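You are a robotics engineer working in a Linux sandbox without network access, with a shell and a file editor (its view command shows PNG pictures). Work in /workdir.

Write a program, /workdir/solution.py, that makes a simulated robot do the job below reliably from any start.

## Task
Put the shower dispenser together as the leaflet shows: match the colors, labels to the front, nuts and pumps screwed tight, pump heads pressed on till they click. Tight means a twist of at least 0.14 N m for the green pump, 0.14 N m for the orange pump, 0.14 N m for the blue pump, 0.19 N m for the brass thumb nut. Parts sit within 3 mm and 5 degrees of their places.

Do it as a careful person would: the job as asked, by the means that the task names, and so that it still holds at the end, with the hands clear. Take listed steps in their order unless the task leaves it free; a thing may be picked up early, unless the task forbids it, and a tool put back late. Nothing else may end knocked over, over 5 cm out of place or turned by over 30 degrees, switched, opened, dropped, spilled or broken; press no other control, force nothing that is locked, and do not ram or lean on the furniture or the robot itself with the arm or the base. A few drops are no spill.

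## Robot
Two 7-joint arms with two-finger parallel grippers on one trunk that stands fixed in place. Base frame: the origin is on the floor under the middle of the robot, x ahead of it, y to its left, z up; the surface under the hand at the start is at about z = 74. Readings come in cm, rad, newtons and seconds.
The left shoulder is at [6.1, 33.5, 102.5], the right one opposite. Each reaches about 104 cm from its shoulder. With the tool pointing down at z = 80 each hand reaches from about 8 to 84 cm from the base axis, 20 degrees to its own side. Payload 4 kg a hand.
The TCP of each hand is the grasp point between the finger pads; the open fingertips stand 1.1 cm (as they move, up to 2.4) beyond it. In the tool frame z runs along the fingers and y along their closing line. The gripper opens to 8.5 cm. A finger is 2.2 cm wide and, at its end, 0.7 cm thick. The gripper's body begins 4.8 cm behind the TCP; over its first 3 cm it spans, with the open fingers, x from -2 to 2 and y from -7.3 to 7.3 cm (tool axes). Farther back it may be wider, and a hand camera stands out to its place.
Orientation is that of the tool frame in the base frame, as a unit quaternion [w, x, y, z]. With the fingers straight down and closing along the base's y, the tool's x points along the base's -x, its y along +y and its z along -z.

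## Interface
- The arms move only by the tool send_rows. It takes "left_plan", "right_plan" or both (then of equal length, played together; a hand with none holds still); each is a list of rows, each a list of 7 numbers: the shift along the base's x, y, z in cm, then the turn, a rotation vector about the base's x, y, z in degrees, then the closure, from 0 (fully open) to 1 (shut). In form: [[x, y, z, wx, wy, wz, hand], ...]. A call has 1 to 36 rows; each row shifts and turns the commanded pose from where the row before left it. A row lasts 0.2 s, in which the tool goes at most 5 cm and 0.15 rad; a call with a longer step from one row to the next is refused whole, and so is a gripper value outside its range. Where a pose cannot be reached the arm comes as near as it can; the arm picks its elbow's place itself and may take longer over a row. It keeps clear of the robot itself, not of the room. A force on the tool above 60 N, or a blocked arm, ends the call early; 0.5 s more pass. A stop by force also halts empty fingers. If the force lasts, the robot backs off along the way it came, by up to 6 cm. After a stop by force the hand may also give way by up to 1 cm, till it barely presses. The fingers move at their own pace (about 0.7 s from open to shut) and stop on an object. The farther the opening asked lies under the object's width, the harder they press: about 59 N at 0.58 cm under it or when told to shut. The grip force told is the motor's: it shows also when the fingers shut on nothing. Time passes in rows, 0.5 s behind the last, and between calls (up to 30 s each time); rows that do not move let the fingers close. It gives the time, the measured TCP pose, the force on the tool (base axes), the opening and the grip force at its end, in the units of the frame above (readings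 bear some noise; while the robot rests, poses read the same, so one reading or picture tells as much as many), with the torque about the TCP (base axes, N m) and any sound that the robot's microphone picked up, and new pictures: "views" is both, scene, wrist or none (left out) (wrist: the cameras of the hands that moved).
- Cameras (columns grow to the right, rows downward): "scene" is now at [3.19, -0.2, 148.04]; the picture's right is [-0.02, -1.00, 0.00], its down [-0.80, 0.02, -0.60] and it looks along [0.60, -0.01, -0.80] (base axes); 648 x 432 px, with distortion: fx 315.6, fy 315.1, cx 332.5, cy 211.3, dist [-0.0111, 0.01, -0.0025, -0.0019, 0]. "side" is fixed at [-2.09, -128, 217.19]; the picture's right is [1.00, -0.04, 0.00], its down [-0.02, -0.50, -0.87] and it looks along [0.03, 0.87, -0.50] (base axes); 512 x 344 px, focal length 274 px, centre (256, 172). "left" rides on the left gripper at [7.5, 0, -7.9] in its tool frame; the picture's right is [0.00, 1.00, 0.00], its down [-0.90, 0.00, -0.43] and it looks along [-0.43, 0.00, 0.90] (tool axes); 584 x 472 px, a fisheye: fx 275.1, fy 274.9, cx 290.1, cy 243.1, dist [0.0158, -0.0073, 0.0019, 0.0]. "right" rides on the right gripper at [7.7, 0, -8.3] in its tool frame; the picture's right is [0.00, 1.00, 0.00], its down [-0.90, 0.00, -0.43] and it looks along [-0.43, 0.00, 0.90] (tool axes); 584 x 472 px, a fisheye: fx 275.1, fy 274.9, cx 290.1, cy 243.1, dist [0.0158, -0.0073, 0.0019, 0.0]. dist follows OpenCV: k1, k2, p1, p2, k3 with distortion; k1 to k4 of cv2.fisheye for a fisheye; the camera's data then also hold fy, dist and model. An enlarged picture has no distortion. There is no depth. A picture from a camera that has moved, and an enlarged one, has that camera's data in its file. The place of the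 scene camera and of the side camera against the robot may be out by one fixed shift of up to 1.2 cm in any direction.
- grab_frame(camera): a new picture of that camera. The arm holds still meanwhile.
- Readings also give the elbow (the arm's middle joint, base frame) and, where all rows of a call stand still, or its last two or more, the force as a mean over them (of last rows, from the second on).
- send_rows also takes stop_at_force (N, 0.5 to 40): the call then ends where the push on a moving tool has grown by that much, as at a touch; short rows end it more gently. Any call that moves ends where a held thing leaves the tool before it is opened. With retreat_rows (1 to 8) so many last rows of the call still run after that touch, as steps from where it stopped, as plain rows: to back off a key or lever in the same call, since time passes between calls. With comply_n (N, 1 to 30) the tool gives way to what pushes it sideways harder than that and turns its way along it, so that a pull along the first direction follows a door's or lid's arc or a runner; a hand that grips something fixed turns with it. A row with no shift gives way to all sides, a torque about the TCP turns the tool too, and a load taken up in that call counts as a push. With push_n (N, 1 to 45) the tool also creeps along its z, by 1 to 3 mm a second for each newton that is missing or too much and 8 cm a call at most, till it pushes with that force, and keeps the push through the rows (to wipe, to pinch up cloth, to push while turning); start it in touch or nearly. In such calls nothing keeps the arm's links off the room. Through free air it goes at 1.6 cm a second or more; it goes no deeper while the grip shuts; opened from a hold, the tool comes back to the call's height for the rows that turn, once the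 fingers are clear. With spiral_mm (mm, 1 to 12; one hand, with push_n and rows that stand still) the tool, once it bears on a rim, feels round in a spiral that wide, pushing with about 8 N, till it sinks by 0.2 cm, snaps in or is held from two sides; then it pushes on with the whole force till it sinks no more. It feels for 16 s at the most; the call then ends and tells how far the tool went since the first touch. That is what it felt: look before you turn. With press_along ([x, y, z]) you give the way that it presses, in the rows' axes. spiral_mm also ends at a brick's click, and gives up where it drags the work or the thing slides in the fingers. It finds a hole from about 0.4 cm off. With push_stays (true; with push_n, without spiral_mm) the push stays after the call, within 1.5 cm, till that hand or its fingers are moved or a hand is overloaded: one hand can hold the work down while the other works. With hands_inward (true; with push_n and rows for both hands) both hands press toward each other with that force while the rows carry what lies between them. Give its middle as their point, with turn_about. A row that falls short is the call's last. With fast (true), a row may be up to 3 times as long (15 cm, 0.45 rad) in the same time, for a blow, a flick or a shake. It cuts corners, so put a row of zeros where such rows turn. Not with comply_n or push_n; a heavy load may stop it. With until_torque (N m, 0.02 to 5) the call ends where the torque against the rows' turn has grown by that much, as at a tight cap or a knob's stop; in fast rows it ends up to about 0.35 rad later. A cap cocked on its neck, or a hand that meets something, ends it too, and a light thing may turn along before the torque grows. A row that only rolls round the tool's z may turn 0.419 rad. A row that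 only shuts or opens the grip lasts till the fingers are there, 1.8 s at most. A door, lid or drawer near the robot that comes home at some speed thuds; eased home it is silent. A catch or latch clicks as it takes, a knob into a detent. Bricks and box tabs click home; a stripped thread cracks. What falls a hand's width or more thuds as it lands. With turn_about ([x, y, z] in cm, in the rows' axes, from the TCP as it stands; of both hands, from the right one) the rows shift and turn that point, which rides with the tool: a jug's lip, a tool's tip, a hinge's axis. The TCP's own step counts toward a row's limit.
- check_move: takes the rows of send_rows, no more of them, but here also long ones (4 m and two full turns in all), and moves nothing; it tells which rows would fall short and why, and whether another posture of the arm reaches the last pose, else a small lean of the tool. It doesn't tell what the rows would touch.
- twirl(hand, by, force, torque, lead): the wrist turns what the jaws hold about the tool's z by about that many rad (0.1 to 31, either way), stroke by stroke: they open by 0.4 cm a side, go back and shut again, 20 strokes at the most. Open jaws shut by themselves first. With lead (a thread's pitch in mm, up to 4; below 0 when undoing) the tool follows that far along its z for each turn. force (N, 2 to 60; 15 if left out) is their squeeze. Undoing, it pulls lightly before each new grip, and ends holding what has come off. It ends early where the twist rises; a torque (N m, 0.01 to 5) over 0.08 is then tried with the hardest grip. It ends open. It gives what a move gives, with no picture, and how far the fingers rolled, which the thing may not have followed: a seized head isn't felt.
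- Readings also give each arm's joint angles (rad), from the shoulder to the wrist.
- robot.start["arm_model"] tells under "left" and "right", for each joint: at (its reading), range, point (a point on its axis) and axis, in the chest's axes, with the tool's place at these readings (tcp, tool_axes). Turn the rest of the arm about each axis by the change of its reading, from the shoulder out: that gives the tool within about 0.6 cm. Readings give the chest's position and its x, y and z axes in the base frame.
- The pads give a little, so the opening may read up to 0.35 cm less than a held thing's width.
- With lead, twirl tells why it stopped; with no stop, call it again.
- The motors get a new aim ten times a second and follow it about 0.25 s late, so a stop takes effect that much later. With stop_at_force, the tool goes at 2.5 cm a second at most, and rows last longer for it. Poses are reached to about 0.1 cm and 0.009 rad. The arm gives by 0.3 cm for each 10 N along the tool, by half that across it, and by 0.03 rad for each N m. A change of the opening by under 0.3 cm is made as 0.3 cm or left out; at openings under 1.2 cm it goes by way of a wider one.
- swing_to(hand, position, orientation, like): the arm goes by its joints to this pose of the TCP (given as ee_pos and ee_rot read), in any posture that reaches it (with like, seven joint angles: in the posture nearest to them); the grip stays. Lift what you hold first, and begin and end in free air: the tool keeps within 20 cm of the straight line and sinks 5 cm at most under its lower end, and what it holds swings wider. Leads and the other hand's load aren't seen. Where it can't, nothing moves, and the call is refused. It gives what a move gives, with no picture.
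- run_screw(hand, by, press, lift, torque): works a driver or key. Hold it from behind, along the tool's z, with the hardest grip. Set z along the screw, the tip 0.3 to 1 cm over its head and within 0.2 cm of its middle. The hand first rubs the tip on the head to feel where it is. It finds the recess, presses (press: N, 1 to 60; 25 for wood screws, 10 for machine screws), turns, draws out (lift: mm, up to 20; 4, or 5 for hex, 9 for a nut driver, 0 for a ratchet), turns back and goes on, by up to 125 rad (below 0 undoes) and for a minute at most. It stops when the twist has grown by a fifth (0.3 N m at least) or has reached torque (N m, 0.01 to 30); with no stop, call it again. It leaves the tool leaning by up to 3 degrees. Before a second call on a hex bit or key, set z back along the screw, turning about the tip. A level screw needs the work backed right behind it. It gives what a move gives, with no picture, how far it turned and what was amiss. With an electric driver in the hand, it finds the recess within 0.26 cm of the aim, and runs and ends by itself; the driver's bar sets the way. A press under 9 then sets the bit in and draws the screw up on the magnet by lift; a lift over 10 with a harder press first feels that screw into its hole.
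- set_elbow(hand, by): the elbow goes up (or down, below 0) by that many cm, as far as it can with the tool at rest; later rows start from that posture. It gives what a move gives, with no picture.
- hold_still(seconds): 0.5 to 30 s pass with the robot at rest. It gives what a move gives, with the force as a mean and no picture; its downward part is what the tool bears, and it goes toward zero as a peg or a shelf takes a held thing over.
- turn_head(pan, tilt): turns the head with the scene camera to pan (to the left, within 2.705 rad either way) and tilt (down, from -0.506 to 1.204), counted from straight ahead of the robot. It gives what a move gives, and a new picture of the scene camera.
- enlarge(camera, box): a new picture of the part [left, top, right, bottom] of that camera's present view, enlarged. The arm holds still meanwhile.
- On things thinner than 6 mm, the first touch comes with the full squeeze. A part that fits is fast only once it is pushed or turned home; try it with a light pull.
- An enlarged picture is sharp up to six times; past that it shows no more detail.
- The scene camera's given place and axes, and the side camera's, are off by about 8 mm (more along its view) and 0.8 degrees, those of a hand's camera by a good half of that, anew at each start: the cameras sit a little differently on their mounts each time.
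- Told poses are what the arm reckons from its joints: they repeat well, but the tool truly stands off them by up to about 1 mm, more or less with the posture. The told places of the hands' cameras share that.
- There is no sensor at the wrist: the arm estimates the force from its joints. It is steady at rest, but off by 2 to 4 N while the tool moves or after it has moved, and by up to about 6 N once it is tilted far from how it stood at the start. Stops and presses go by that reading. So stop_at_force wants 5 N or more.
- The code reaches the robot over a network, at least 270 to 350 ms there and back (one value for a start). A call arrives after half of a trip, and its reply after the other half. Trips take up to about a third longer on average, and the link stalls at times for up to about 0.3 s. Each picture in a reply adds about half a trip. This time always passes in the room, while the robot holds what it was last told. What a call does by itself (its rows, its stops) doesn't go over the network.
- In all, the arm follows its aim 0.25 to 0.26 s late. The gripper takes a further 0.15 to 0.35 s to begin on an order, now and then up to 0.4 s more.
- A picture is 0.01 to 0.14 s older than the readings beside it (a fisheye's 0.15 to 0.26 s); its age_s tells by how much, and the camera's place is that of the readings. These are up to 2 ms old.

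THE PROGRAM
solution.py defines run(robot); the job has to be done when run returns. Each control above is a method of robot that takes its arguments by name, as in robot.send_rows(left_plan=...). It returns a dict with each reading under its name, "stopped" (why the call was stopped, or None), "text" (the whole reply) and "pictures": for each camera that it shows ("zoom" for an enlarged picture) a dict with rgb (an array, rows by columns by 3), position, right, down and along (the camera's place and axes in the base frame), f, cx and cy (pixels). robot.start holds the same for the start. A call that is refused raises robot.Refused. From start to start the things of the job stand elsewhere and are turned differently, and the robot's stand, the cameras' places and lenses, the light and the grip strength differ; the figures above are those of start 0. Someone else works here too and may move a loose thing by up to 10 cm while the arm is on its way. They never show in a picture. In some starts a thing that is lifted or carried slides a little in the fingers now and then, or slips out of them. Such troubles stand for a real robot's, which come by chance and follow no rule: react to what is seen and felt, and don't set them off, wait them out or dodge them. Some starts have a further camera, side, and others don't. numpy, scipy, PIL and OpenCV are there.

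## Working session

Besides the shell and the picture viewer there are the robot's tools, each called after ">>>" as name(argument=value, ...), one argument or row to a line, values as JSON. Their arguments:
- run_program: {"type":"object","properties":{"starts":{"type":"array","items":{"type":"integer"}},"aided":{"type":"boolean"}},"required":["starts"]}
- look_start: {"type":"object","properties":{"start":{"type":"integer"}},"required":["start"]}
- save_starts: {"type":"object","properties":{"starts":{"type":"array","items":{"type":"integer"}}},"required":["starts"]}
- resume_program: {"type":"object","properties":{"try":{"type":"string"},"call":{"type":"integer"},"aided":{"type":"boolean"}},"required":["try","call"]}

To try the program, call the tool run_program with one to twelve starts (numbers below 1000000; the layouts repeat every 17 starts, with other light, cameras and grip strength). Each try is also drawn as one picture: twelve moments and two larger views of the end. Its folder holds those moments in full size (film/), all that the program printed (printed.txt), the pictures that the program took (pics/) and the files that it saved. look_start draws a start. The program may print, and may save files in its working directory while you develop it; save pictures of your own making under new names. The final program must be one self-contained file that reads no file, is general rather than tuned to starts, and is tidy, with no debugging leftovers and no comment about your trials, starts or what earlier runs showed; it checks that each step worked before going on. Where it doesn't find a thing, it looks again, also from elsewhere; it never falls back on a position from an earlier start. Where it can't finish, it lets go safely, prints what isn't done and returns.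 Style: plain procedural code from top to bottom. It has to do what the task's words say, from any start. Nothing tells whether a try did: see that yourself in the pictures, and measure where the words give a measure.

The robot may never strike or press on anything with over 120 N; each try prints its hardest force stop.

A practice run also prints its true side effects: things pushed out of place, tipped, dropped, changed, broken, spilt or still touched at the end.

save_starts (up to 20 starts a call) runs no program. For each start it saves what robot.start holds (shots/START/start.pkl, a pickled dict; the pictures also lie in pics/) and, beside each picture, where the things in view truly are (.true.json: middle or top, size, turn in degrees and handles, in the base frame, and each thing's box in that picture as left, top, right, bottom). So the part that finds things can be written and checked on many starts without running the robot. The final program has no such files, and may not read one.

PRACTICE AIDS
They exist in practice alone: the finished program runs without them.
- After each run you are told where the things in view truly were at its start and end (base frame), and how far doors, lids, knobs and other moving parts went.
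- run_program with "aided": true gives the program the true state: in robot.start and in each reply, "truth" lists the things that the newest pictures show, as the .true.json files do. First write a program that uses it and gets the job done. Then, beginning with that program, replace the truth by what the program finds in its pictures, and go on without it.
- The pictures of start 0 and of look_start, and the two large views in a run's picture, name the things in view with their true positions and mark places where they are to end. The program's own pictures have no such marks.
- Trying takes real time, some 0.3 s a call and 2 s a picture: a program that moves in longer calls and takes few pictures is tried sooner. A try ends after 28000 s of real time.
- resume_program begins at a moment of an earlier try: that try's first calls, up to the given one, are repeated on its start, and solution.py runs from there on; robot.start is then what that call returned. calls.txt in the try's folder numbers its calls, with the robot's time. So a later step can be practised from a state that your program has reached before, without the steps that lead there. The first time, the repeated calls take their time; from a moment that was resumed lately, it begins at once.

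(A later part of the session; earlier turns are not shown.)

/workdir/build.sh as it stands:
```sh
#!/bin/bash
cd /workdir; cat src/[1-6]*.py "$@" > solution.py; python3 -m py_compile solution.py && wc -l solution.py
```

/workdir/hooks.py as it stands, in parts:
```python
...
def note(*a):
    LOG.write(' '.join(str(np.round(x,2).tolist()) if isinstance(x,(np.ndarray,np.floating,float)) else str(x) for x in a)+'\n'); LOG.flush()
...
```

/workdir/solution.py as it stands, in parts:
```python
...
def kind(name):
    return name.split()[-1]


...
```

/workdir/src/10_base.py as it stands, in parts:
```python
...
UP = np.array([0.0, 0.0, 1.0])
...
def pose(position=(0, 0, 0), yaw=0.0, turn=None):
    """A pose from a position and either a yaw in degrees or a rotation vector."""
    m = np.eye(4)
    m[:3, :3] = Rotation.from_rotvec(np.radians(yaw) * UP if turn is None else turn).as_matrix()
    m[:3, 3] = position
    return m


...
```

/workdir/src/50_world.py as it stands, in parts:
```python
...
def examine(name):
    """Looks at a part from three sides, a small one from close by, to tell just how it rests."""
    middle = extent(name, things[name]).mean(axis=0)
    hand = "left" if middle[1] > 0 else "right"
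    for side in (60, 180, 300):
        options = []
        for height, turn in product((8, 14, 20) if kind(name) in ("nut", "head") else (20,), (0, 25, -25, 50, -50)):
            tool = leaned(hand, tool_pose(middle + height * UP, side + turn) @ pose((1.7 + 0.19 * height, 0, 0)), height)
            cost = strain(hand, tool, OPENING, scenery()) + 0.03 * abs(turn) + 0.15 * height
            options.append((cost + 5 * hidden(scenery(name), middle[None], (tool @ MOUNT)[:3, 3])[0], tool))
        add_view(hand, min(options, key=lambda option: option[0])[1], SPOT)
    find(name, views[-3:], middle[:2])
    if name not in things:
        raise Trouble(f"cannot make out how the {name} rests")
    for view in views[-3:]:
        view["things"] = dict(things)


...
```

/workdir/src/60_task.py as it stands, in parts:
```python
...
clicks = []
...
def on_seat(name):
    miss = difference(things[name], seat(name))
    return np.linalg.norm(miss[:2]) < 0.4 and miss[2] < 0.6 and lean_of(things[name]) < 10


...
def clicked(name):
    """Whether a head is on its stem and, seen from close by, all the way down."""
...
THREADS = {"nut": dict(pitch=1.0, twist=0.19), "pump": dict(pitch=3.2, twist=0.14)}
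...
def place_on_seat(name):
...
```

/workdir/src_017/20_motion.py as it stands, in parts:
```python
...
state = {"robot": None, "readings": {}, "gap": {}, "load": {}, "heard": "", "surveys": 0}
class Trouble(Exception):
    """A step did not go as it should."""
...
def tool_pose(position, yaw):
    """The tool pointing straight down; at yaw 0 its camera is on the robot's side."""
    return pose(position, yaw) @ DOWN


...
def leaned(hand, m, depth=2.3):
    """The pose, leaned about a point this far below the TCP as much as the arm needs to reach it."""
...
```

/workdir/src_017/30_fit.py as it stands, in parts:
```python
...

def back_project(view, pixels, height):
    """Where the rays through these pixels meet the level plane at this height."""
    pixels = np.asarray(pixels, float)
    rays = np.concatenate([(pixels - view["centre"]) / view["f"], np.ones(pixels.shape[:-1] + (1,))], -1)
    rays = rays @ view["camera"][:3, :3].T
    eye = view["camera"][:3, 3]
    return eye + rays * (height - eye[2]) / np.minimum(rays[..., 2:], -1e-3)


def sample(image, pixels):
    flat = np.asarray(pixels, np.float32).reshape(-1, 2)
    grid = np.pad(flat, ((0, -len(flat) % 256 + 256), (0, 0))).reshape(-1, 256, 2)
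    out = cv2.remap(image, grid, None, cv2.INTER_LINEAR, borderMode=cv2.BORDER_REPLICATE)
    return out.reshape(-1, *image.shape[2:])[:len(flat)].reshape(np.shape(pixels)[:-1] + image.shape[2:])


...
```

```bash
cd /workdir; python3 - <<'E'
def sub(p,a,b):
    s=open(p).read(); assert s.count(a)==1,(p,a); open(p,'w').write(s.replace(a,b))
sub('src/50_world.py','''            tool = leaned(hand, tool_pose(middle + height * UP, side + turn) @ pose((1.7 + 0.19 * height, 0, 0)), height)
''','''            tool = tool_pose(middle + height * UP, side + turn) @ pose((1.7 + 0.19 * height, 0, 0))
            tool = leaned(hand, tool, height)
''')
E
cat > askew.py <<'E'

_sd5=set_down; _po5=press_on; ONCE=set()
def variant(): return int(abs(state['robot'].start['left_ee_pos'][0])*100)%2
def set_down(hand,name,turn):
    a={'green head':(12,-20)[variant()],'blue head':(0,40)[variant()]}.get(name,0) if name not in ONCE else 0
    if a: note('FORCED',name,a)
    _sd5(hand,name,turn@pose(yaw=a))
def press_on(hand,name):
    _po5(hand,name); first=name not in ONCE; ONCE.add(name)
    if first and name=='blue head' and variant(): clicks.clear(); raise Trouble('forced')
E
./build.sh hooks.py askew.py
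```

```text
1587 solution.py
```

>>> run_program(
  starts=[51,53,54,55],
  aided=true,
)

```text
start 51: the program ran to its end; ended at 1469 s after 310 calls; force stops 0; side effects: none; picture: runs/018_start51/film.png
truly, at the start (base frame, cm): dispenser holder middle [58.2, 4.0, 80.6], turned 93.0 degrees; green shampoo bottle middle [48.0, -1.1, 80.6], turned 38.0 degrees; orange conditioner bottle middle [57.6, 27.9, 80.6], turned 136.0 degrees; blue body wash bottle middle [68.0, 29.8, 80.6], turned 103.0 degrees; lock bar middle [44.9, 27.4, 74.4], turned 113.0 degrees; green pump middle [67.9, -37.6, 82.1], turned -92.0 degrees; pump head middle [42.9, -12.4, 74.9], turned -62.0 degrees; orange pump middle [68.2, -27.2, 82.1], turned -92.0 degrees; pump head middle [47.3, -30.3, 74.9], turned -86.0 degrees; blue pump middle [68.0, -32.4, 82.1], turned -92.0 degrees; pump head middle [47.4, -36.0, 74.9], turned -86.0 degrees; brass thumb nut middle [49.0, -13.2, 74.7], turned -20.0 degrees; brass thumb nut middle [41.6, -20.5, 74.7], turned -107.0 degrees; pump drying stand middle [68.0, -32.4, 79.0], turned -92.0 degrees
truly, at the end (base frame, cm): dispenser holder middle [58.2, 4.0, 80.6], turned 93.0 degrees; green shampoo bottle middle [58.6, -2.2, 81.4], turned 91.0 degrees; orange conditioner bottle middle [58.2, 4.0, 81.4], turned 93.0 degrees; blue body wash bottle middle [57.8, 10.2, 81.4], turned 93.0 degrees; lock bar middle [58.3, 3.9, 85.6], turned 93.0 degrees; green pump middle [58.6, -2.2, 84.5], turned 59.0 degrees; pump head middle [59.1, 10.3, 90.3], turned 93.0 degrees; orange pump middle [58.2, 4.0, 84.5], turned -102.0 degrees; pump head middle [59.4, 4.0, 90.3], turned 93.0 degrees; blue pump middle [57.8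, 10.2, 84.5], turned -42.0 degrees; pump head middle [59.8, -2.1, 90.3], turned 93.0 degrees; brass thumb nut middle [57.6, 15.2, 86.8], turned -60.0 degrees; brass thumb nut middle [58.9, -7.2, 86.8], turned -71.0 degrees; pump drying stand middle [68.0, -32.4, 79.0], turned -92.0 degrees
The dispenser is together.

start 53: the program ran to its end; ended at 1718 s after 365 calls; force stops 0; side effects: none; picture: runs/018_start53/film.png
truly, at the start (base frame, cm): dispenser holder middle [53.8, -4.9, 80.6], turned 163.0 degrees; green shampoo bottle middle [54.7, 15.7, 80.6], turned -89.0 degrees; orange conditioner bottle middle [62.4, 12.3, 80.6], turned 80.0 degrees; blue body wash bottle middle [67.4, 30.3, 80.6], turned 180.0 degrees; lock bar middle [43.9, 23.8, 74.4], turned -104.0 degrees; green pump middle [69.8, -38.0, 82.1], turned -74.0 degrees; pump head middle [53.9, -17.5, 74.9], turned -81.0 degrees; orange pump middle [66.9, -28.0, 82.1], turned -74.0 degrees; pump head middle [46.8, -25.0, 74.9], turned -85.0 degrees; blue pump middle [68.3, -33.0, 82.1], turned -74.0 degrees; pump head middle [43.2, -30.7, 74.9], turned -39.0 degrees; brass thumb nut middle [43.0, -15.2, 74.7], turned -99.0 degrees; brass thumb nut middle [47.1, -20.1, 74.7], turned -119.0 degrees; pump drying stand middle [68.3, -33.0, 79.0], turned -74.0 degrees
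truly, at the end (base frame, cm): dispenser holder middle [53.8, -5.0, 80.6], turned 163.0 degrees; green shampoo bottle middle [59.7, -6.8, 81.4], turned 164.0 degrees; orange conditioner bottle middle [53.8, -4.9, 81.4], turned 163.0 degrees; blue body wash bottle middle [47.9, -3.1, 81.4], turned 161.0 degrees; lock bar middle [53.8, -5.0, 85.6], turned 163.0 degrees; green pump middle [59.7, -6.8, 84.5], turned 1.0 degrees; pump head middle [60.1, -5.6, 90.3], turned 163.0 degrees; orange pump middle [53.8, -4.9, 84.5], turned -16.0 degrees; pump head middle [48.3, -1.9, 90.3], turned 163.0 degrees; blue pump middle [47.9, -3.1, 84.5], turned -77.0 degrees; pump head middle [54.2, -3.7, 90.3], turned 162.0 degrees; brass thumb nut middle [43.1, -1.6, 86.8], turned -126.0 degrees; brass thumb nut middle [64.5, -8.3, 86.8], turned 153.0 degrees; pump drying stand middle [68.3, -33.0, 79.0], turned -74.0 degrees
Trouble: the orange head is not where it should be.
Trouble: forced.
The dispenser is together.

start 54: the program ran to its end; ended at 1550 s after 332 calls; force stops 0; side effects: none; picture: runs/018_start54/film.png
truly, at the start (base frame, cm): dispenser holder middle [55.5, -5.0, 80.6], turned -90.0 degrees; green shampoo bottle middle [63.8, 15.3, 80.6], turned 55.0 degrees; orange conditioner bottle middle [65.3, -1.0, 80.6], turned -66.0 degrees; blue body wash bottle middle [75.3, 29.8, 80.6], turned 135.0 degrees; lock bar middle [44.9, -2.9, 74.4], turned -94.0 degrees; green pump middle [65.4, -39.0, 82.1], turned -89.0 degrees; pump head middle [66.0, -14.0, 74.9], turned -86.0 degrees; orange pump middle [65.2, -28.6, 82.1], turned -89.0 degrees; pump head middle [46.4, -22.4, 74.9], turned -83.0 degrees; blue pump middle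 [65.3, -33.8, 82.1], turned -89.0 degrees; pump head middle [48.4, -39.0, 74.9], turned 95.0 degrees; brass thumb nut middle [42.8, -27.7, 74.7], turned -81.0 degrees; brass thumb nut middle [47.6, -32.2, 74.7], turned 86.0 degrees; pump drying stand middle [65.3, -33.8, 79.0], turned -89.0 degrees
truly, at the end (base frame, cm): dispenser holder middle [55.5, -5.0, 80.6], turned -90.0 degrees; green shampoo bottle middle [55.5, 1.2, 81.4], turned -92.0 degrees; orange conditioner bottle middle [55.4, -5.0, 81.4], turned -90.0 degrees; blue body wash bottle middle [55.4, -11.1, 81.4], turned -89.0 degrees; lock bar middle [55.5, -5.0, 85.6], turned -90.0 degrees; green pump middle [55.5, 1.2, 84.6], turned -121.0 degrees; pump head middle [54.2, 1.2, 90.3], turned -90.0 degrees; orange pump middle [55.4, -5.0, 84.6], turned -119.0 degrees; pump head middle [54.2, -5.0, 90.3], turned -90.0 degrees; blue pump middle [55.4, -11.1, 84.6], turned -13.0 degrees; pump head middle [54.2, -11.2, 90.4], turned -90.0 degrees; brass thumb nut middle [55.5, -16.2, 86.8], turned -58.0 degrees; brass thumb nut middle [55.5, 6.2, 86.8], turned 139.0 degrees; pump drying stand middle [65.3, -33.8, 79.0], turned -89.0 degrees
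Trouble: the first nut is not where it should be.
The dispenser is together.

start 55: the program ran to its end; ended at 1438 s after 306 calls; force stops 0; side effects: none; picture: runs/018_start55/film.png
truly, at the start (base frame, cm): dispenser holder middle [51.3, -4.6, 80.6], turned -129.0 degrees; green shampoo bottle middle [57.6, 28.3, 80.6], turned -147.0 degrees; orange conditioner bottle middle [56.4, 19.6, 80.6], turned -168.0 degrees; blue body wash bottle middle [68.7, 32.0, 80.6], turned 66.0 degrees; lock bar middle [46.7, 26.8, 74.4], turned -81.0 degrees; green pump middle [68.7, -36.4, 82.1], turned -68.0 degrees; pump head middle [55.0, -20.3, 74.9], turned -95.0 degrees; orange pump middle [64.7, -26.8, 82.1], turned -68.0 degrees; pump head middle [50.8, -28.8, 74.9], turned -86.0 degrees; blue pump middle [66.7, -31.6, 82.1], turned -68.0 degrees; pump head middle [55.9, -35.1, 74.9], turned -74.0 degrees; brass thumb nut middle [40.7, -20.0, 74.7], turned -69.0 degrees; brass thumb nut middle [46.1, -35.6, 74.7], turned 24.0 degrees; pump drying stand middle [66.7, -31.6, 79.0], turned -68.0 degrees; shower dispenser leaflet middle [80.8, 1.4, 87.3], turned -89.0 degrees
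truly, at the end (base frame, cm): dispenser holder middle [51.3, -4.6, 80.6], turned -129.0 degrees; green shampoo bottle middle [55.3, 0.2, 81.4], turned -131.0 degrees; orange conditioner bottle middle [51.3, -4.5, 81.4], turned -129.0 degrees; blue body wash bottle middle [47.4, -9.3, 81.4], turned -129.0 degrees; lock bar middle [51.3, -4.5, 85.6], turned 51.0 degrees; green pump middle [55.3, 0.2, 84.5], turned 26.0 degrees; pump head middle [54.3, 1.1, 90.3], turned -130.0 degrees; orange pump middle [51.3, -4.5, 84.6], turned 28.0 degrees; pump head middle [46.4, -8.5, 90.3], turned -130.0 degrees; blue pump middle [47.4, -9.3, 84.5], turned -17.0 degrees; pump head middle [50.4, -3.6, 90.3], turned -130.0 degrees; brass thumb nut middle [58.5, 4.1, 86.8], turned 29.0 degrees; brass thumb nut middle [44.2, -13.2, 86.8], turned 33.0 degrees; pump drying stand middle [66.7, -31.6, 79.0], turned -68.0 degrees
The dispenser is together.
```

```bash
cd /workdir; for s in 51 53 54 55; do echo == $s; grep -E "FORCED|TROUBLE|CRASH|(look_at_seated|take) .* head|DOWN .* head|MOUNT" runs/018_start$s/log.txt | sed -E 's/share \[[^]]*\]//; s/moved \[[^]]*\]//' | cut -c1-130; done
```

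```text
== 51
MOUNT [-0.08, -0.77, -0.66, 0.0, 0.11, -0.61] 1.0
MOUNT [-0.16, 0.08, -0.79, -0.35, 0.11, 0.03] 1.0
FIT take green head   err [-0.0, 0.02, -0.02] yaw -0.2 lean 0.0/0
FORCED green head 12
DOWN green head [0.06, 0.11, -0.13]
FIT look_at_seated green head   err [0.02, -0.06, -0.1] yaw 0.3 lean 0.2/0
FIT take green head   err [-0.02, -0.06, -0.09] yaw 0.5 lean 0.2/0
FIT look_at_seated green head   err [0.07, -0.05, -0.07] yaw 0.5 lean 0.5/0
FIT take orange head   err [-0.05, -0.03, -0.02] yaw 0.0 lean 0.0/0
DOWN orange head [0.05, 0.13, -0.08]
FIT look_at_seated orange head   err [0.1, 0.01, -0.1] yaw 0.3 lean 0.2/0
FIT take blue head   err [0.03, 0.03, -0.01] yaw 0.2 lean 0.0/0
DOWN blue head [0.07, 0.05, -0.07]
FIT look_at_seated blue head   err [0.03, 0.01, -0.03] yaw 0.5 lean 0.1/0
== 53
MOUNT [0.22, -0.1, -0.06, -0.23, 0.14, -0.02] 0.99
MOUNT [-0.13, -0.63, -0.12, -0.4, 0.16, 0.08] 0.96
FIT take green head   err [0.04, 0.06, 0.0] yaw 0.3 lean 0.0/0
FORCED green head -20
DOWN green head [0.06, 0.1, -0.1]
FIT look_at_seated green head   err [0.04, 0.03, -0.13] yaw 0.1 lean 0.1/0
FIT take green head   err [-0.01, -0.03, -0.13] yaw -0.5 lean 0.1/0
FIT look_at_seated green head   err [-0.01, 0.0, -0.07] yaw -0.3 lean 0.3/1
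FIT take orange head   err [-4.06, -4.86, 0.03] yaw 46.4 lean 0.0/0
TROUBLE the orange head is not where it should be
FIT take orange head   err [-0.03, 0.03, -0.0] yaw -0.0 lean 0.0/0
DOWN orange head [0.03, 0.02, -0.27]
FIT look_at_seated orange head   err [-0.02, 0.01, -0.08] yaw 0.5 lean 0.1/0
FIT take blue head   err [0.04, -0.0, 0.0] yaw -0.6 lean 0.0/0
FORCED blue head 40
DOWN blue head [0.05, 0.04, -0.22]
TROUBLE forced
FIT look_at_seated blue head   err [-0.05, -0.05, 0.1] yaw 0.7 lean 0.1/0
FIT take blue head   err [0.04, -0.07, 0.1] yaw 0.2 lean 0.1/0
FIT look_at_seated blue head   err [-0.05, -0.05, 0.11] yaw -0.0 lean 0.5/1
== 54
MOUNT [-0.41, -0.06, -0.16, -0.18, 0.17, -0.13] 1.0
MOUNT [-0.31, -0.12, 0.5, -0.02, 0.15, 0.17] 0.97
TROUBLE the first nut is not where it should be
FIT take green head   err [-0.09, -0.02, -0.02] yaw 0.3 lean 0.0/0
FORCED green head 12
DOWN green head [0.02, 0.07, -0.29]
FIT look_at_seated green head   err [-0.08, -0.04, -0.14] yaw 0.2 lean 0.2/0
FIT take green head   err [-0.13, -0.05, -0.13] yaw 0.3 lean 0.2/0
FIT look_at_seated green head   err [-0.09, 0.01, -0.11] yaw 0.1 lean 0.5/1
FIT take orange head   err [-0.03, 0.01, 0.02] yaw -0.1 lean 0.0/0
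DOWN orange head [0.01, 0.01, -0.13]
FIT look_at_seated orange head   err [-0.06, 0.0, 0.01] yaw -0.0 lean 0.3/1
FIT take blue head   err [0.05, 0.01, 0.02] yaw 0.2 lean 0.0/0
DOWN blue head [-0.02, 0.01, -0.27]
FIT look_at_seated blue head   err [0.02, 0.05, -0.01] yaw 0.3 lean 0.3/1
== 55
MOUNT [-0.2, 0.18, -0.04, -0.27, 0.09, -0.07] 0.95
MOUNT [-0.62, -0.39, 0.84, -0.08, -0.2, 0.1] 0.96
FIT take green head   err [-0.02, 0.06, -0.01] yaw -0.5 lean 0.0/0
FORCED green head 12
DOWN green head [0.07, 0.04, -0.26]
FIT look_at_seated green head   err [0.03, 0.05, -0.02] yaw 0.3 lean 0.4/0
FIT take green head   err [0.06, 0.04, -0.02] yaw 0.4 lean 0.4/0
FIT look_at_seated green head   err [-0.01, -0.03, -0.11] yaw 0.1 lean 0.5/0
FIT take orange head   err [-0.02, -0.0, -0.01] yaw -0.2 lean 0.0/0
DOWN orange head [0.01, 0.01, -0.17]
FIT look_at_seated orange head   err [-0.06, -0.03, -0.06] yaw 0.5 lean 0.1/0
FIT take blue head   err [0.01, 0.03, -0.01] yaw 0.5 lean 0.0/0
DOWN blue head [0.02, 0.0, -0.18]
FIT look_at_seated blue head   err [0.0, 0.01, 0.02] yaw 0.5 lean 0.5/0
```

View /workdir/runs/018_start53/film.png

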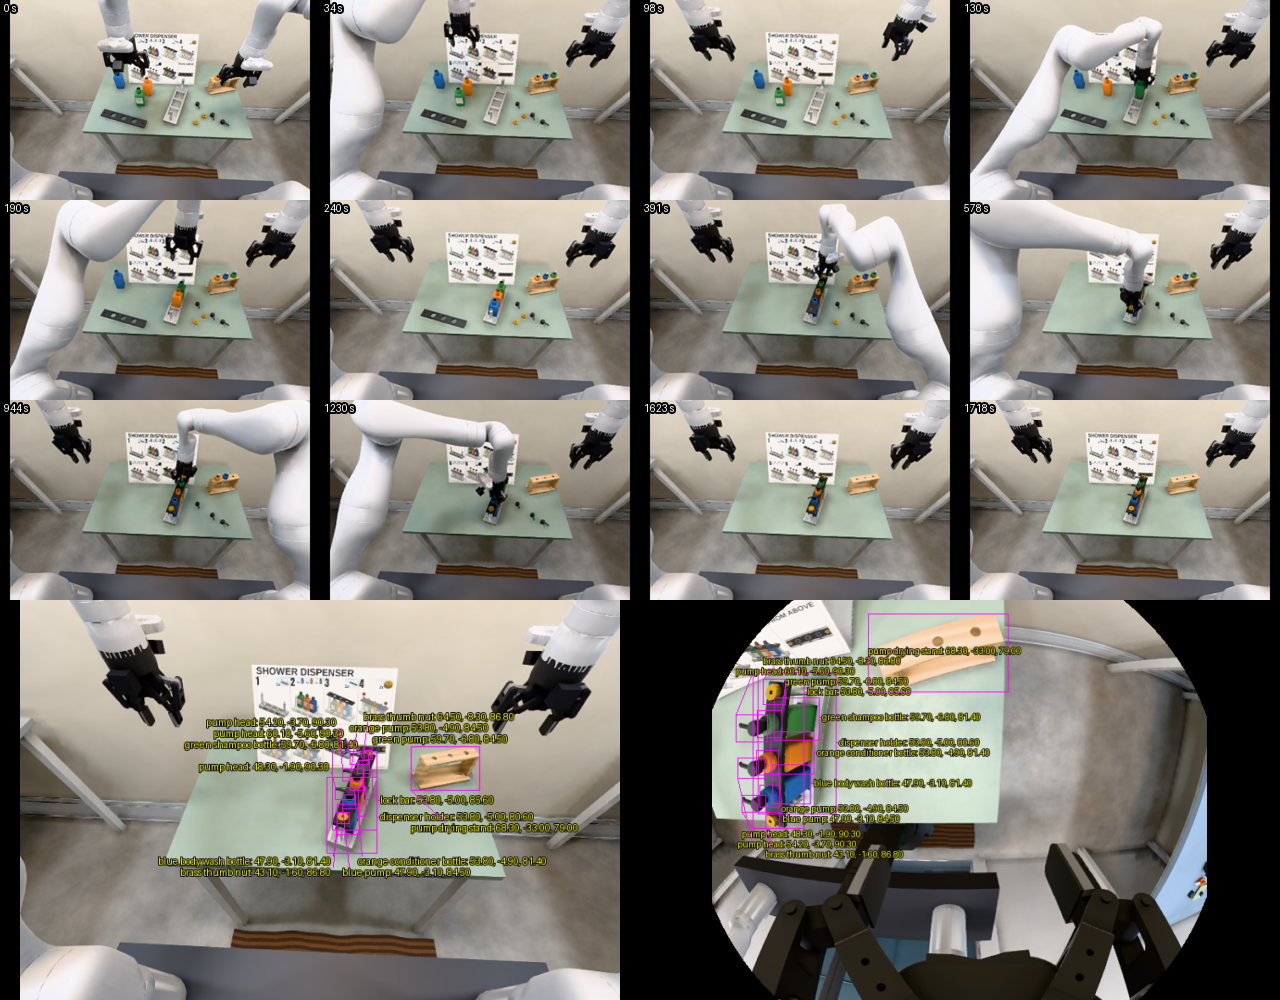

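```bash
cd /workdir; grep -E "first nut|second nut" runs/018_start54/log.txt | sed -E 's/moved \[[^]]*\]//' | cut -c1-150 | head -14; for s in 51 53 54 55; do echo == $s; grep -E "twirl" runs/018_start$s/log.txt | sed -E "s/.*'torque': ([0-9.]{4}).*STOP (.{40}).*'fingers rolled': ([0-9.-]+).*/\1 \3 \2/" | awk '{printf "%s/%s/%s ", $1,$2,$6}'; echo; grep LOAD runs/018_start$s/log.txt | sed -E 's/LOAD (.).* (...).* share (\[[^]]*\]).*/\1\2\3/' | cut -c1-40| tr '\n' ' '; echo; done; grep -l "slipped" runs/*/printed.txt; grep -h Trouble runs/01[3-8]*/printed.txt | sed -E 's/(green|orange|blue|first|second) //' | sort | uniq -c
```

```text
SURVEY first nut [42.79, -27.7, 74.02] 2.29 err [-0.01, -0.0, 0.02] yaw -0.0 lean 0.0/0
SURVEY second nut [47.63, -32.23, 74.02] 2.28 err [0.03, -0.03, 0.02] yaw 0.0 lean 0.0/0
INSTALL first nut
PLAN first nut right pitch 0.0 0.01 end [55.44, 6.24, 86.69] cost 2.73
FIT take first nut share [0.21]  err [-4.81, 4.5, 0.02] yaw -0.0 lean 0.0/0
TROUBLE the first nut is not where it should be
SURVEY first nut [47.67, -32.26, 74.02] 2.03 err [0.07, -0.06, 0.02] yaw 0.0 lean 0.0/0
SURVEY second nut [38.25, -19.1, 74.0] 2.28 err [0.05, -0.1, 0.0] yaw 0.0 lean 0.0/0
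INSTALL first nut
PLAN first nut right pitch 0.0 0.03 end [55.53, 6.19, 86.69] cost 2.71
FIT take first nut share [0.94]  err [-0.0, -0.02, 0.01] yaw 0.0 lean 0.0/0
LOAD first nut share [0.87]  err [-0.04, 0.0, 0.01] yaw -0.0 lean 0.3/0
DOWN first nut [-0.01, 0.03, -0.0]
FIT look_at_seated first nut share [0.86]  err [-0.03, 0.03, 0.05] yaw -0.0 lean 0.1/0
== 51
113/twirl/'force': 118/twirl/'force': 0.26/7.33/the 0.26/0.0/the 144/twirl/'force': 149/twirl/'force': 0.26/7.33/the 0.26/0.0/the 179/twirl/'force': 0.21/3.299/the 0.21/0.14/the 207/twirl/'force': 0.21/2.461/the 0.21/0.035/the 235/twirl/'force': 0.21/3.299/the 0.21/0.035/the 
gbot[0.95] obot[0.98] bbot[0.85] LOAD bar share [0.94] moved [0.01, 0.0,  fnut[0.96] snut[0.91] gpum[0.88] opum[0.91] bpum[0.89] ghea[0.96] ohea[0.96] bhea[0.97] 
== 53
113/twirl/'force': 118/twirl/'force': 0.26/7.33/the 0.26/0.0/the 146/twirl/'force': 151/twirl/'force': 0.26/5.515/the 0.26/0.0/the 179/twirl/'force': 0.21/3.299/the 0.21/0.14/the 207/twirl/'force': 0.21/2.461/the 0.21/0.035/the 237/twirl/'force': 0.21/2.042/the 0.21/0.035/the 
gbot[0.87] obot[0.95] bbot[0.92] LOAD bar share [0.91] moved [0.01, -0.0, fnut[0.88] snut[0.85] gpum[0.87] opum[0.84] bpum[0.87] ghea[0.89] ohea[0.93] bhea[0.9] 
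== 54
127/twirl/'force': 132/twirl/'force': 0.26/5.952/the 0.26/0.279/the 167/twirl/'force': 173/twirl/'force': 0.26/4.416/the 0.26/0.017/the 202/twirl/'force': 0.21/3.019/the 0.21/0.035/the 232/twirl/'force': 0.21/3.037/the 0.21/0.035/the 262/twirl/'force': 0.21/3.578/the 0.21/0.035/the 
gbot[0.88] obot[0.91] bbot[0.89] LOAD bar share [0.94] moved [0.0, -0.0,  fnut[0.87] snut[0.96] gpum[0.85] opum[0.9] bpum[0.88] ghea[0.88] ohea[0.78, 0.84] bhea[0.89] 
== 55
117/twirl/'force': 122/twirl/'force': 0.26/6.772/the 0.26/0.367/the 148/twirl/'force': 153/twirl/'force': 0.26/4.939/the 0.26/0.367/the 179/twirl/'force': 0.21/2.653/the 0.21/0.035/the 205/twirl/'force': 0.21/2.583/the 0.21/0.035/the 231/twirl/'force': 0.21/2.025/the 0.21/0.035/the 
gbot[0.85] obot[0.8] bbot[0.82] LOAD bar share [0.92] moved [0.01, -0.0, fnut[0.85] snut[0.89] gpum[0.84] opum[0.87] bpum[0.87] ghea[0.79] ohea[0.89] bhea[0.96] 
runs/010_start17/printed.txt
runs/010_start18/printed.txt
runs/012_start18/printed.txt
runs/012_start30/printed.txt
runs/015_start35/printed.txt
      3     raise Trouble(f"the {hand} hand cannot get to its place")
      3 <run_path>.Trouble: the left hand cannot get to its place
      1 Trouble: cannot make out the head in the right hand.
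      7 Trouble: dropped on purpose.
      1 Trouble: forced.
      1 Trouble: the bar is not where it should be.
      1 Trouble: the bottle does not go in.
      6 Trouble: the bottle is not where it should be.
      1 Trouble: the head does not face the front.
      1 Trouble: the head is not where it should be.
      1 Trouble: the nut does not get tight.
      2 Trouble: the nut is not where it should be.
      1 Trouble: the nut slipped out of the right hand.
      5 Trouble: the right hand met something beside the pump.
```

```bash
cd /workdir; python3 - <<'E'
p='src/10_base.py'; s=open(p).read()
s='''"""Puts the shower dispenser together in the leaflet's order: bottles, lock bar, thumb nuts, pumps, pump heads.

Things are found by fitting models of their edges to the hand cameras' pictures. Each part is aimed by sight,
set down by touch and checked; after any trouble the table is surveyed anew and the step is done again.
"""
'''+s
open(p,'w').write(s)
E
./build.sh; awk 'length>120' solution.py | wc -l; grep -n -i -E "open\(|pickle|truth|debug|todo|trial|start [0-9]|import " solution.py; python3 - <<'E'
import ast,re
src=open('/workdir/solution.py').read(); t=ast.parse(src)
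names=[n.name for n in t.body if isinstance(n,(ast.FunctionDef,ast.ClassDef))]+[x.id for n in t.body if isinstance(n,ast.Assign) for tg in n.targets for x in ast.walk(tg) if isinstance(x,ast.Name)]
print('unused:',[n for n in names if len(re.findall(r'\b'+n+r'\b',src))<2]); print('dups',{n for n in names if names.count(n)>1})
E
python3 -m pyflakes solution.py 2>&1 | head; sed -n '/^def set_down/,$p' solution.py; md5sum solution.py; cp solution.py final_a.py; cp -r src src_019
```

```text
1484 solution.py
0
6:from functools import cache
7:from itertools import permutations, product
9:import cv2
10:import numpy as np
11:from scipy.spatial import cKDTree
12:from scipy.spatial.transform import Rotation
unused: ['back_project']
dups set()
python3.13: No module named pyflakes
def set_down(hand, name, turn):
    """Brings the load over its seat, aims by sight and lowers it till it touches; tries beside it if it stays high."""
    how, load = HANDLING[kind(name)], state["load"][hand]

    def target(aside=(0, 0)):
        return pose((*aside, 0)) @ seat(name) @ turn @ inverse(load["inside"])

    lookout = (-7.5, 0) if name == "bar" else (0, 0)
    travel(hand, target(lookout), how["aim"])
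    state["heard"] = ""
    for aims in AIMS:
        view = look(hand, HELD if kind(name) in ("nut", "head", "pump") and lean_of(target() @ DOWN) < 20 else WIDE)
        measure_load(hand, view)
        refit(base(name), view, sliding(0.3, 1.0), 0.4, 0.4)
        height = how["entry"] + 0.5
        blocked = move(hand, column(hand, target(), how["aim"], height), step=1.5, still=1, stop_at_force=8)
        for aside in aims:
            if not blocked and not move(hand, column(hand, target(aside), height, -1.6), step=0.3, stop_at_force=7):
                raise Trouble(f"the {name} found nothing to rest on")
            height = measured(hand)[2, 3] - target()[2, 3]
            if height < how["off"]:
                return
            move(hand, [raised(measured(hand), 0.6)], still=1)
            height, blocked = height + 0.6, False
        back = leaned(hand, raised(target(lookout), how["aim"]))
        move(hand, column(hand, target(), height, how["aim"]) + [back], still=2)
    raise Trouble(f"the {name} does not go in")


def height_over_home(name):
    return things[name][2, 3] - seat(name)[2, 3] + HOME[kind(name)]


def askew(place):
    return wrap(yaw_of(place) - yaw_of(things["holder"]))


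def on_seat(name):
    miss = difference(things[name], seat(name))
    return np.linalg.norm(miss[:2]) < 0.4 and miss[2] < 0.6 and lean_of(things[name]) < 10


def look_at_seated(hand, name):
    """Finds a part on its seat, and tells whether it is all the way down."""
    refit(name, look(hand, WIDE if name == "bar" else NEAR), (0.15, 0.15, 0.5, 0.5, 0.5, 6), 0.4, 0.5)
    if not on_seat(name):
        raise Trouble(f"the {name} sits beside its place")
    return name in clicks or height_over_home(name) < 0.3


# ---------------------------------------------------------------- pump heads

def press_on(hand, name):
    """Presses the held head straight down, harder step by step till it clicks, and takes the force off again."""
    start, sent = measured(hand), np.zeros(6)
    for goal in (12, 21, 29, 36, 42, 47, 51, 53, 53):
        drift, push = difference(measured(hand), start), reading(hand, "ft_force")[2]
        if "snap" in state["heard"] or push > 50 or drift[2] < -HOME["head"] - 0.5:
            break
        step = -0.7 * drift
        step[2] = -np.clip((goal - push) / 16, 0.1, 0.8)
        send(hand, [step / 2, step / 2, 0 * step])
        sent += step
    send(hand, 3 * [(difference(measured(hand), start) * [0, 0, 1, 0, 0, 0] - sent) / 3])
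    if "snap" in state["heard"]:
        clicks.append(name)


def clicked(name):
    """Whether a head is on its stem and, seen from close by, all the way down."""
    if not on_seat(name):
        return False
    way = choose(name, upright_ways(name))
    state["gap"][way["hand"]] = opening(way["width"])
    travel(way["hand"], things[name] @ way["hold"], 5)
    return look_at_seated(way["hand"], name)


def turn_to_front(name):
    """Swivels a head on its stem till its spout is seen to point to the front."""
    for allowed in (2.5, 3.0, 3.5):
        if abs(askew(things[name])) < allowed:
            return
        way = choose(name, upright_ways(name))
        take(name, way)
        hand, axis = way["hand"], things[name][:3, 3]
        angle = askew(measured(hand) @ state["load"][hand]["inside"])
        turns = np.linspace(0, -angle, int(abs(angle) / 5) + 2)[1:]
        move(hand, [pose(axis, turn) @ pose(-axis) @ measured(hand) for turn in turns], still=2)
        release(hand)
        look_at_seated(hand, name)


# ---------------------------------------------------------------- screwing

THREADS = {"nut": dict(pitch=1.0, twist=0.19), "pump": dict(pitch=3.2, twist=0.14)}


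def straight_over(name, yaw):
    """The tool straight over a nut or pump, at its gripping height."""
    return pose(things[name][:3, 3] + 0.1 * UP, yaw) @ grip(name, 0, 0)


def twirl(hand, name, spare):
    """Screws a nut or pump on. Gives how far the fingers rolled (rad) till the twist rose to that
    asked for and this much more, or infinity if it did not."""
    thread, top = THREADS[kind(name)], measured(hand)[2, 3]
    reply = call("twirl", hand=hand, by=31, force=15, torque=thread["twist"] + spare, lead=thread["pitch"])
    things[name] = raised(things[name], measured(hand)[2, 3] - top)
    return abs(reply["fingers rolled"]) if "rose to the torque" in str(reply["stopped"]) else np.inf


def screw_tight(name):
    """Screws till the part is seen to be down and has twice borne the twist without turning in between."""
    gap, hover = opening(HANDLING[kind(name)]["width"]), SHAPES[kind(name)]["high"][2] + 1.5
    others = scenery(name, base(name))

    def cost(way):
        tool = straight_over(name, way[1])
        return strain(way[0], tool, gap, others) - 0.3 * min(slack(way[0], tool), 4)

    hand, yaw = min(product(SIDES, ANY_YAW), key=cost)
    state["gap"][hand], tight = gap, False
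    for spare in (0.07, 0.07, 0.07, 0.07, 0.05, 0.05, 0.03, 0.03, 0.03):
        travel(hand, straight_over(name, yaw), hover)
        if look_at_seated(hand, name) and tight:
            return
        if move(hand, column(hand, straight_over(name, yaw), hover, 0), step=1.5, stop_at_force=8):
            raise Trouble(f"the {hand} hand met something beside the {name}")
        tight = twirl(hand, name, spare) < np.inf and twirl(hand, name, spare) < 0.4
    raise Trouble(f"the {name} does not get tight")


# ---------------------------------------------------------------- the job

def place_on_seat(name):
    way = pick_up(name)
    hand = way["hand"]
    set_down(hand, name, inverse(seat(name)) @ way["end"])
    if kind(name) == "head":
        press_on(hand, name)
    release(hand)
    if kind(name) not in THREADS and not look_at_seated(hand, name):
        raise Trouble(f"the {name} stands too high")


def install(name):
    if not (clicked(name) if kind(name) == "head" else kind(name) in THREADS and on_seat(name)):
        place_on_seat(name)
    if kind(name) in THREADS:
        screw_tight(name)
    if kind(name) == "bottle":
        check_label(name)
    if kind(name) == "head":
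        turn_to_front(name)
    if kind(name) in ("bottle", "head") and abs(askew(things[name])) > 4.5:
        raise Trouble(f"the {name} does not face the front")


def let_go():
    """Leaves a load on its seat or puts it back where it came from, and gets the hands out of the way."""
    for hand in sorted(SIDES, key=lambda h: measured(h)[2, 3]):
        load = state["load"].get(hand)
        if load:
            things[load["name"]] = measured(hand) @ load["inside"]
            if on_seat(load["name"]):
                release(hand)
            else:
                put(hand, load["from"])
        elif reading(hand, "finger_gap") < 6:
            set_gap(hand, reading(hand, "finger_gap") + 1.4)
        park(hand)


def run(robot):
    state.update(robot=robot, readings=robot.start, gap=dict.fromkeys(SIDES, OPENING))
    fresh, troubles = False, 0
    while len(built) < len(PARTS) and troubles < 6:
        name = PARTS[len(built)]
        try:
            if not fresh:
                let_go()
                survey()
            if not pockets:
                first_seen[:] = [things[part][:3, 3] for part in PARTS]
                read_tags()
            install(name)
            built.append(name)
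            tried_grips.clear()
            fresh, troubles = True, 0
        except Trouble as trouble:
            print(f"Trouble: {trouble}.")
            fresh, troubles = False, troubles + (3 if isinstance(trouble, Lost) else 1)
    for _ in range(3):
        try:
            let_go()
            break
        except Trouble as trouble:
            print(f"Trouble: {trouble}.")
    print("Not done: " + ", ".join(PARTS[len(built):]) if len(built) < len(PARTS) else "The dispenser is together.")
81f3bf4c709e5eab6decf05764180dc6  solution.py
```

```bash
cd /workdir; python3 - <<'E'
def sub(p,a,b):
    s=open(p).read(); assert s.count(a)==1,(p,a); open(p,'w').write(s.replace(a,b))
s=open('src/30_fit.py').read(); a=s.index('def back_project'); b=s.index('def sample('); open('src/30_fit.py','w').write(s[:a]+s[b:])
sub('src/60_task.py','''    if not (clicked(name) if kind(name) == "head" else kind(name) in THREADS and on_seat(name)):
        place_on_seat(name)
''','''    """Does one step of the leaflet; a nut, pump or head that is on its seat already stays there."""
    seated = on_seat(name) and (kind(name) in THREADS or (kind(name) == "head" and clicked(name)))
    if not seated:
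        place_on_seat(name)
''')
sub('src/60_task.py','''    """Whether a head is on its stem and, seen from close by, all the way down."""
    if not on_seat(name):
        return False
''','''    """Whether a head on its stem is, seen from close by, all the way down."""
''')
E
ASKEW=1 python3 fake.py 0.2 8 | cut -c1-400; ./build.sh; md5sum solution.py; cp solution.py final_a.py; rm -rf src_019; cp -r src src_019
```

```text
The dispenser is together.
8 cpu 35 t 1003 pics 87 {'slack': (1.0, 'blue bottle'), 'room': (0.4, 'blue head/blue pump'), 'j7': (144.0, ''), 'bend': (107.0, 'orange pump'), 'under': (0.0, 'green head'), 'table': (1.9, 'green head')} 
     | gbo l0>0(0) | obo l0>0(0) | bbo l0>0(10) | bba l0>0(1) | fnu r0>0(3) | snu r0>0(3) | gpu r0>0(3) | opu r0>0(3) | bpu r0>0(3) | ghe F-85@44,-20 r64>21(10) r0>0(0) r0>0(3) | ohe F180@53,-23 r0>0(2) r55>35(3) r0>0(0) l55>35(3) l0>0(1) r0>0(3) | bhe r0>0(0) r0>0(4)
1475 solution.py
3a9f4edf1b01995d55dc856b7205a3dd  solution.py
```

>>> run_program(
  starts=[1705,1706,1707,1714],
)

```text
start 1705: the program ran to its end; ended at 892 s after 230 calls; force stops 0; side effects: none; picture: runs/019_start1705/film.png
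truly, at the start (base frame, cm): dispenser holder middle [53.5, -4.3, 80.6], turned -134.0 degrees; green shampoo bottle middle [63.3, 27.7, 80.6], turned 129.0 degrees; orange conditioner bottle middle [56.7, 15.0, 80.6], turned 144.0 degrees; blue body wash bottle middle [54.8, 37.0, 80.6], turned 27.0 degrees; lock bar middle [42.6, 23.8, 74.4], turned 104.0 degrees; green pump middle [74.2, -36.5, 82.1], turned -84.0 degrees; pump head middle [56.9, -20.7, 74.9], turned 179.0 degrees; orange pump middle [73.1, -26.2, 82.1], turned -84.0 degrees; pump head middle [55.4, -29.5, 74.9], turned 32.0 degrees; blue pump middle [73.6, -31.3, 82.1], turned -84.0 degrees; pump head middle [46.0, -37.5, 74.9], turned -47.0 degrees; brass thumb nut middle [41.2, -21.8, 74.7], turned -70.0 degrees; brass thumb nut middle [45.8, -22.6, 74.7], turned 4.0 degrees; shower dispenser leaflet middle [79.2, 2.3, 87.3], turned -90.0 degrees; pump drying stand middle [73.6, -31.3, 79.0], turned -84.0 degrees
truly, at the end (base frame, cm): dispenser holder middle [53.5, -4.3, 80.6], turned -134.0 degrees; green shampoo bottle middle [57.8, 0.0, 81.4], turned -134.0 degrees; orange conditioner bottle middle [53.5, -4.4, 81.4], turned -134.0 degrees; blue body wash bottle middle [49.2, -8.8, 81.4], turned -134.0 degrees; lock bar middle [49.3, 0.6, 74.4], turned -133.0 degrees; green pump middle [74.2, -36.5, 82.1], turned -84.0 degrees; pump head middle [56.9, -20.7, 74.9], turned 179.0 degrees; orange pump middle [73.1, -26.2, 82.1], turned -84.0 degrees; pump head middle [55.4, -29.5, 74.9], turned 32.0 degrees; blue pump middle [73.6, -31.3, 82.1], turned -84.0 degrees; pump head middle [46.0, -37.5, 74.9], turned -47.0 degrees; brass thumb nut middle [41.2, -21.8, 74.7], turned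 -70.0 degrees; brass thumb nut middle [45.8, -22.6, 74.7], turned 4.0 degrees; pump drying stand middle [73.6, -31.3, 79.0], turned -84.0 degrees
Trouble: the bar slipped out of the left hand.
Trouble: the right hand met something on its way down.
Trouble: the left hand met something on its way down.
Trouble: the left hand met something on its way down.
Trouble: the right hand met something on its way down.
Trouble: the right hand met something on its way down.
Not done: bar, first nut, second nut, green pump, orange pump, blue pump, green head, orange head, blue head

start 1706: the program ran to its end; ended at 1436 s after 307 calls; force stops 0; side effects: none; picture: runs/019_start1706/film.png
truly, at the start (base frame, cm): dispenser holder middle [52.5, -2.6, 80.6], turned -41.0 degrees; green shampoo bottle middle [59.7, 32.0, 80.6], turned 31.0 degrees; orange conditioner bottle middle [57.4, 18.0, 80.6], turned -105.0 degrees; blue body wash bottle middle [70.0, 35.7, 80.6], turned -72.0 degrees; lock bar middle [43.0, 29.3, 74.4], turned -112.0 degrees; green pump middle [70.0, -36.1, 82.1], turned -64.0 degrees; pump head middle [52.6, -18.7, 74.9], turned -95.0 degrees; orange pump middle [65.4, -26.7, 82.1], turned -64.0 degrees; pump head middle [48.9, -29.5, 74.9], turned -18.0 degrees; blue pump middle [67.7, -31.4, 82.1], turned -64.0 degrees; pump head middle [55.4, -35.5, 74.9], turned -65.0 degrees; brass thumb nut middle [45.4, -22.3, 74.7], turned -108.0 degrees; brass thumb nut middle [40.8, -35.2, 74.7], turned -113.0 degrees; pump drying stand middle [67.7, -31.4, 79.0], turned -64.0 degrees; shower dispenser leaflet middle [79.2, 3.1, 87.3], turned -86.0 degrees
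truly, at the end (base frame, cm): dispenser holder middle [52.5, -2.5, 80.6], turned -40.0 degrees; green shampoo bottle middle [47.7, 1.4, 81.4], turned -40.0 degrees; orange conditioner bottle middle [52.4, -2.6, 81.4], turned -41.0 degrees; blue body wash bottle middle [57.1, -6.6, 81.4], turned -40.0 degrees; lock bar middle [52.4, -2.5, 85.6], turned 139.0 degrees; green pump middle [47.7, 1.4, 84.5], turned -14.0 degrees; pump head middle [46.9, 0.5, 90.3], turned -40.0 degrees; orange pump middle [52.4, -2.6, 84.5], turned -14.0 degrees; pump head middle [56.3, -7.6, 90.3], turned -40.0 degrees; blue pump middle [57.1, -6.6, 84.5], turned -28.0 degrees; pump head middle [51.6, -3.5, 90.4], turned -41.0 degrees; brass thumb nut middle [61.0, -9.8, 86.8], turned -145.0 degrees; brass thumb nut middle [43.9, 4.7, 86.8], turned -14.0 degrees; pump drying stand middle [67.7, -31.4, 79.0], turned -64.0 degrees
The dispenser is together.

start 1707: the program ran to its end; ended at 1484 s after 308 calls; force stops 0; side effects: none; picture: runs/019_start1707/film.png
truly, at the start (base frame, cm): dispenser holder middle [57.1, 1.0, 80.6], turned -82.0 degrees; green shampoo bottle middle [74.1, 32.8, 80.6], turned 120.0 degrees; orange conditioner bottle middle [42.2, 1.9, 80.6], turned 81.0 degrees; blue body wash bottle middle [65.5, 33.2, 80.6], turned -170.0 degrees; lock bar middle [51.2, 29.6, 74.4], turned -126.0 degrees; green pump middle [65.0, -33.6, 82.1], turned -83.0 degrees; pump head middle [53.6, -17.8, 74.9], turned -51.0 degrees; orange pump middle [63.7, -23.2, 82.1], turned -83.0 degrees; pump head middle [48.4, -25.7, 74.9], turned -114.0 degrees; blue pump middle [64.3, -28.4, 82.1], turned -83.0 degrees; pump head middle [53.6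, -39.1, 74.9], turned 166.0 degrees; brass thumb nut middle [41.8, -25.7, 74.7], turned -70.0 degrees; brass thumb nut middle [48.0, -37.0, 74.7], turned -55.0 degrees; pump drying stand middle [64.3, -28.4, 79.0], turned -83.0 degrees; shower dispenser leaflet middle [76.8, 4.2, 87.3], turned -91.0 degrees
truly, at the end (base frame, cm): dispenser holder middle [57.1, 1.0, 80.6], turned -82.0 degrees; green shampoo bottle middle [56.1, 7.1, 81.4], turned -82.0 degrees; orange conditioner bottle middle [57.0, 1.1, 81.4], turned -82.0 degrees; blue body wash bottle middle [57.9, -5.1, 81.4], turned -82.0 degrees; lock bar middle [57.1, 1.0, 85.6], turned 98.0 degrees; green pump middle [56.1, 7.1, 84.5], turned 45.0 degrees; pump head middle [56.7, -5.3, 90.3], turned -82.0 degrees; orange pump middle [57.0, 1.1, 84.5], turned -89.0 degrees; pump head middle [54.9, 6.9, 90.3], turned -82.0 degrees; blue pump middle [57.9, -5.1, 84.5], turned -15.0 degrees; pump head middle [55.7, 0.9, 90.3], turned -82.0 degrees; brass thumb nut middle [55.4, 12.1, 86.8], turned -29.0 degrees; brass thumb nut middle [58.7, -10.0, 86.8], turned 6.0 degrees; pump drying stand middle [64.3, -28.4, 79.0], turned -83.0 degrees
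The dispenser is together.

start 1714: the program ran to its end; ended at 1579 s after 339 calls; force stops 0; side effects: none; picture: runs/019_start1714/film.png
truly, at the start (base frame, cm): dispenser holder middle [58.2, 0.2, 80.6], turned -118.0 degrees; green shampoo bottle middle [45.5, 37.2, 80.6], turned -160.0 degrees; orange conditioner bottle middle [56.4, 32.8, 80.6], turned -134.0 degrees; blue body wash bottle middle [73.7, 33.2, 80.6], turned 101.0 degrees; lock bar middle [51.4, 21.8, 74.4], turned -165.0 degrees; green pump middle [62.7, -35.0, 82.1], turned -96.0 degrees; pump head middle [42.4, -15.6, 74.9], turned -93.0 degrees; orange pump middle [63.7, -24.7, 82.1], turned -96.0 degrees; pump head middle [51.3, -27.4, 74.9], turned -116.0 degrees; blue pump middle [63.2, -29.9, 82.1], turned -96.0 degrees; pump head middle [47.7, -38.5, 74.9], turned -95.0 degrees; brass thumb nut middle [45.3, -21.7, 74.7], turned 71.0 degrees; brass thumb nut middle [44.6, -32.4, 74.7], turned -116.0 degrees; pump drying stand middle [63.2, -29.9, 79.0], turned -96.0 degrees; shower dispenser leaflet middle [80.2, -2.9, 87.3], turned -90.0 degrees
truly, at the end (base frame, cm): dispenser holder middle [58.2, 0.2, 80.6], turned -118.0 degrees; green shampoo bottle middle [61.2, 5.6, 81.4], turned -118.0 degrees; orange conditioner bottle middle [58.1, 0.2, 81.4], turned -118.0 degrees; blue body wash bottle middle [55.3, -5.2, 81.4], turned -118.0 degrees; lock bar middle [58.3, 0.2, 85.6], turned 62.0 degrees; green pump middle [61.2, 5.6, 84.5], turned -94.0 degrees; pump head middle [54.2, -4.6, 90.3], turned -119.0 degrees; orange pump middle [58.1, 0.2, 84.5], turned -94.0 degrees; pump head middle [57.0, 0.8, 90.3], turned -119.0 degrees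; blue pump middle [55.3, -5.2, 84.5], turned -35.0 degrees; pump head middle [60.0, 6.2, 90.3], turned -119.0 degrees; brass thumb nut middle [52.8, -9.6, 86.8], turned 42.0 degrees; brass thumb nut middle [63.5, 10.0, 86.8], turned -53.0 degrees; pump drying stand middle [63.2, -29.9, 79.0], turned -96.0 degrees
Trouble: the blue head is not where it should be.
The dispenser is together.
```

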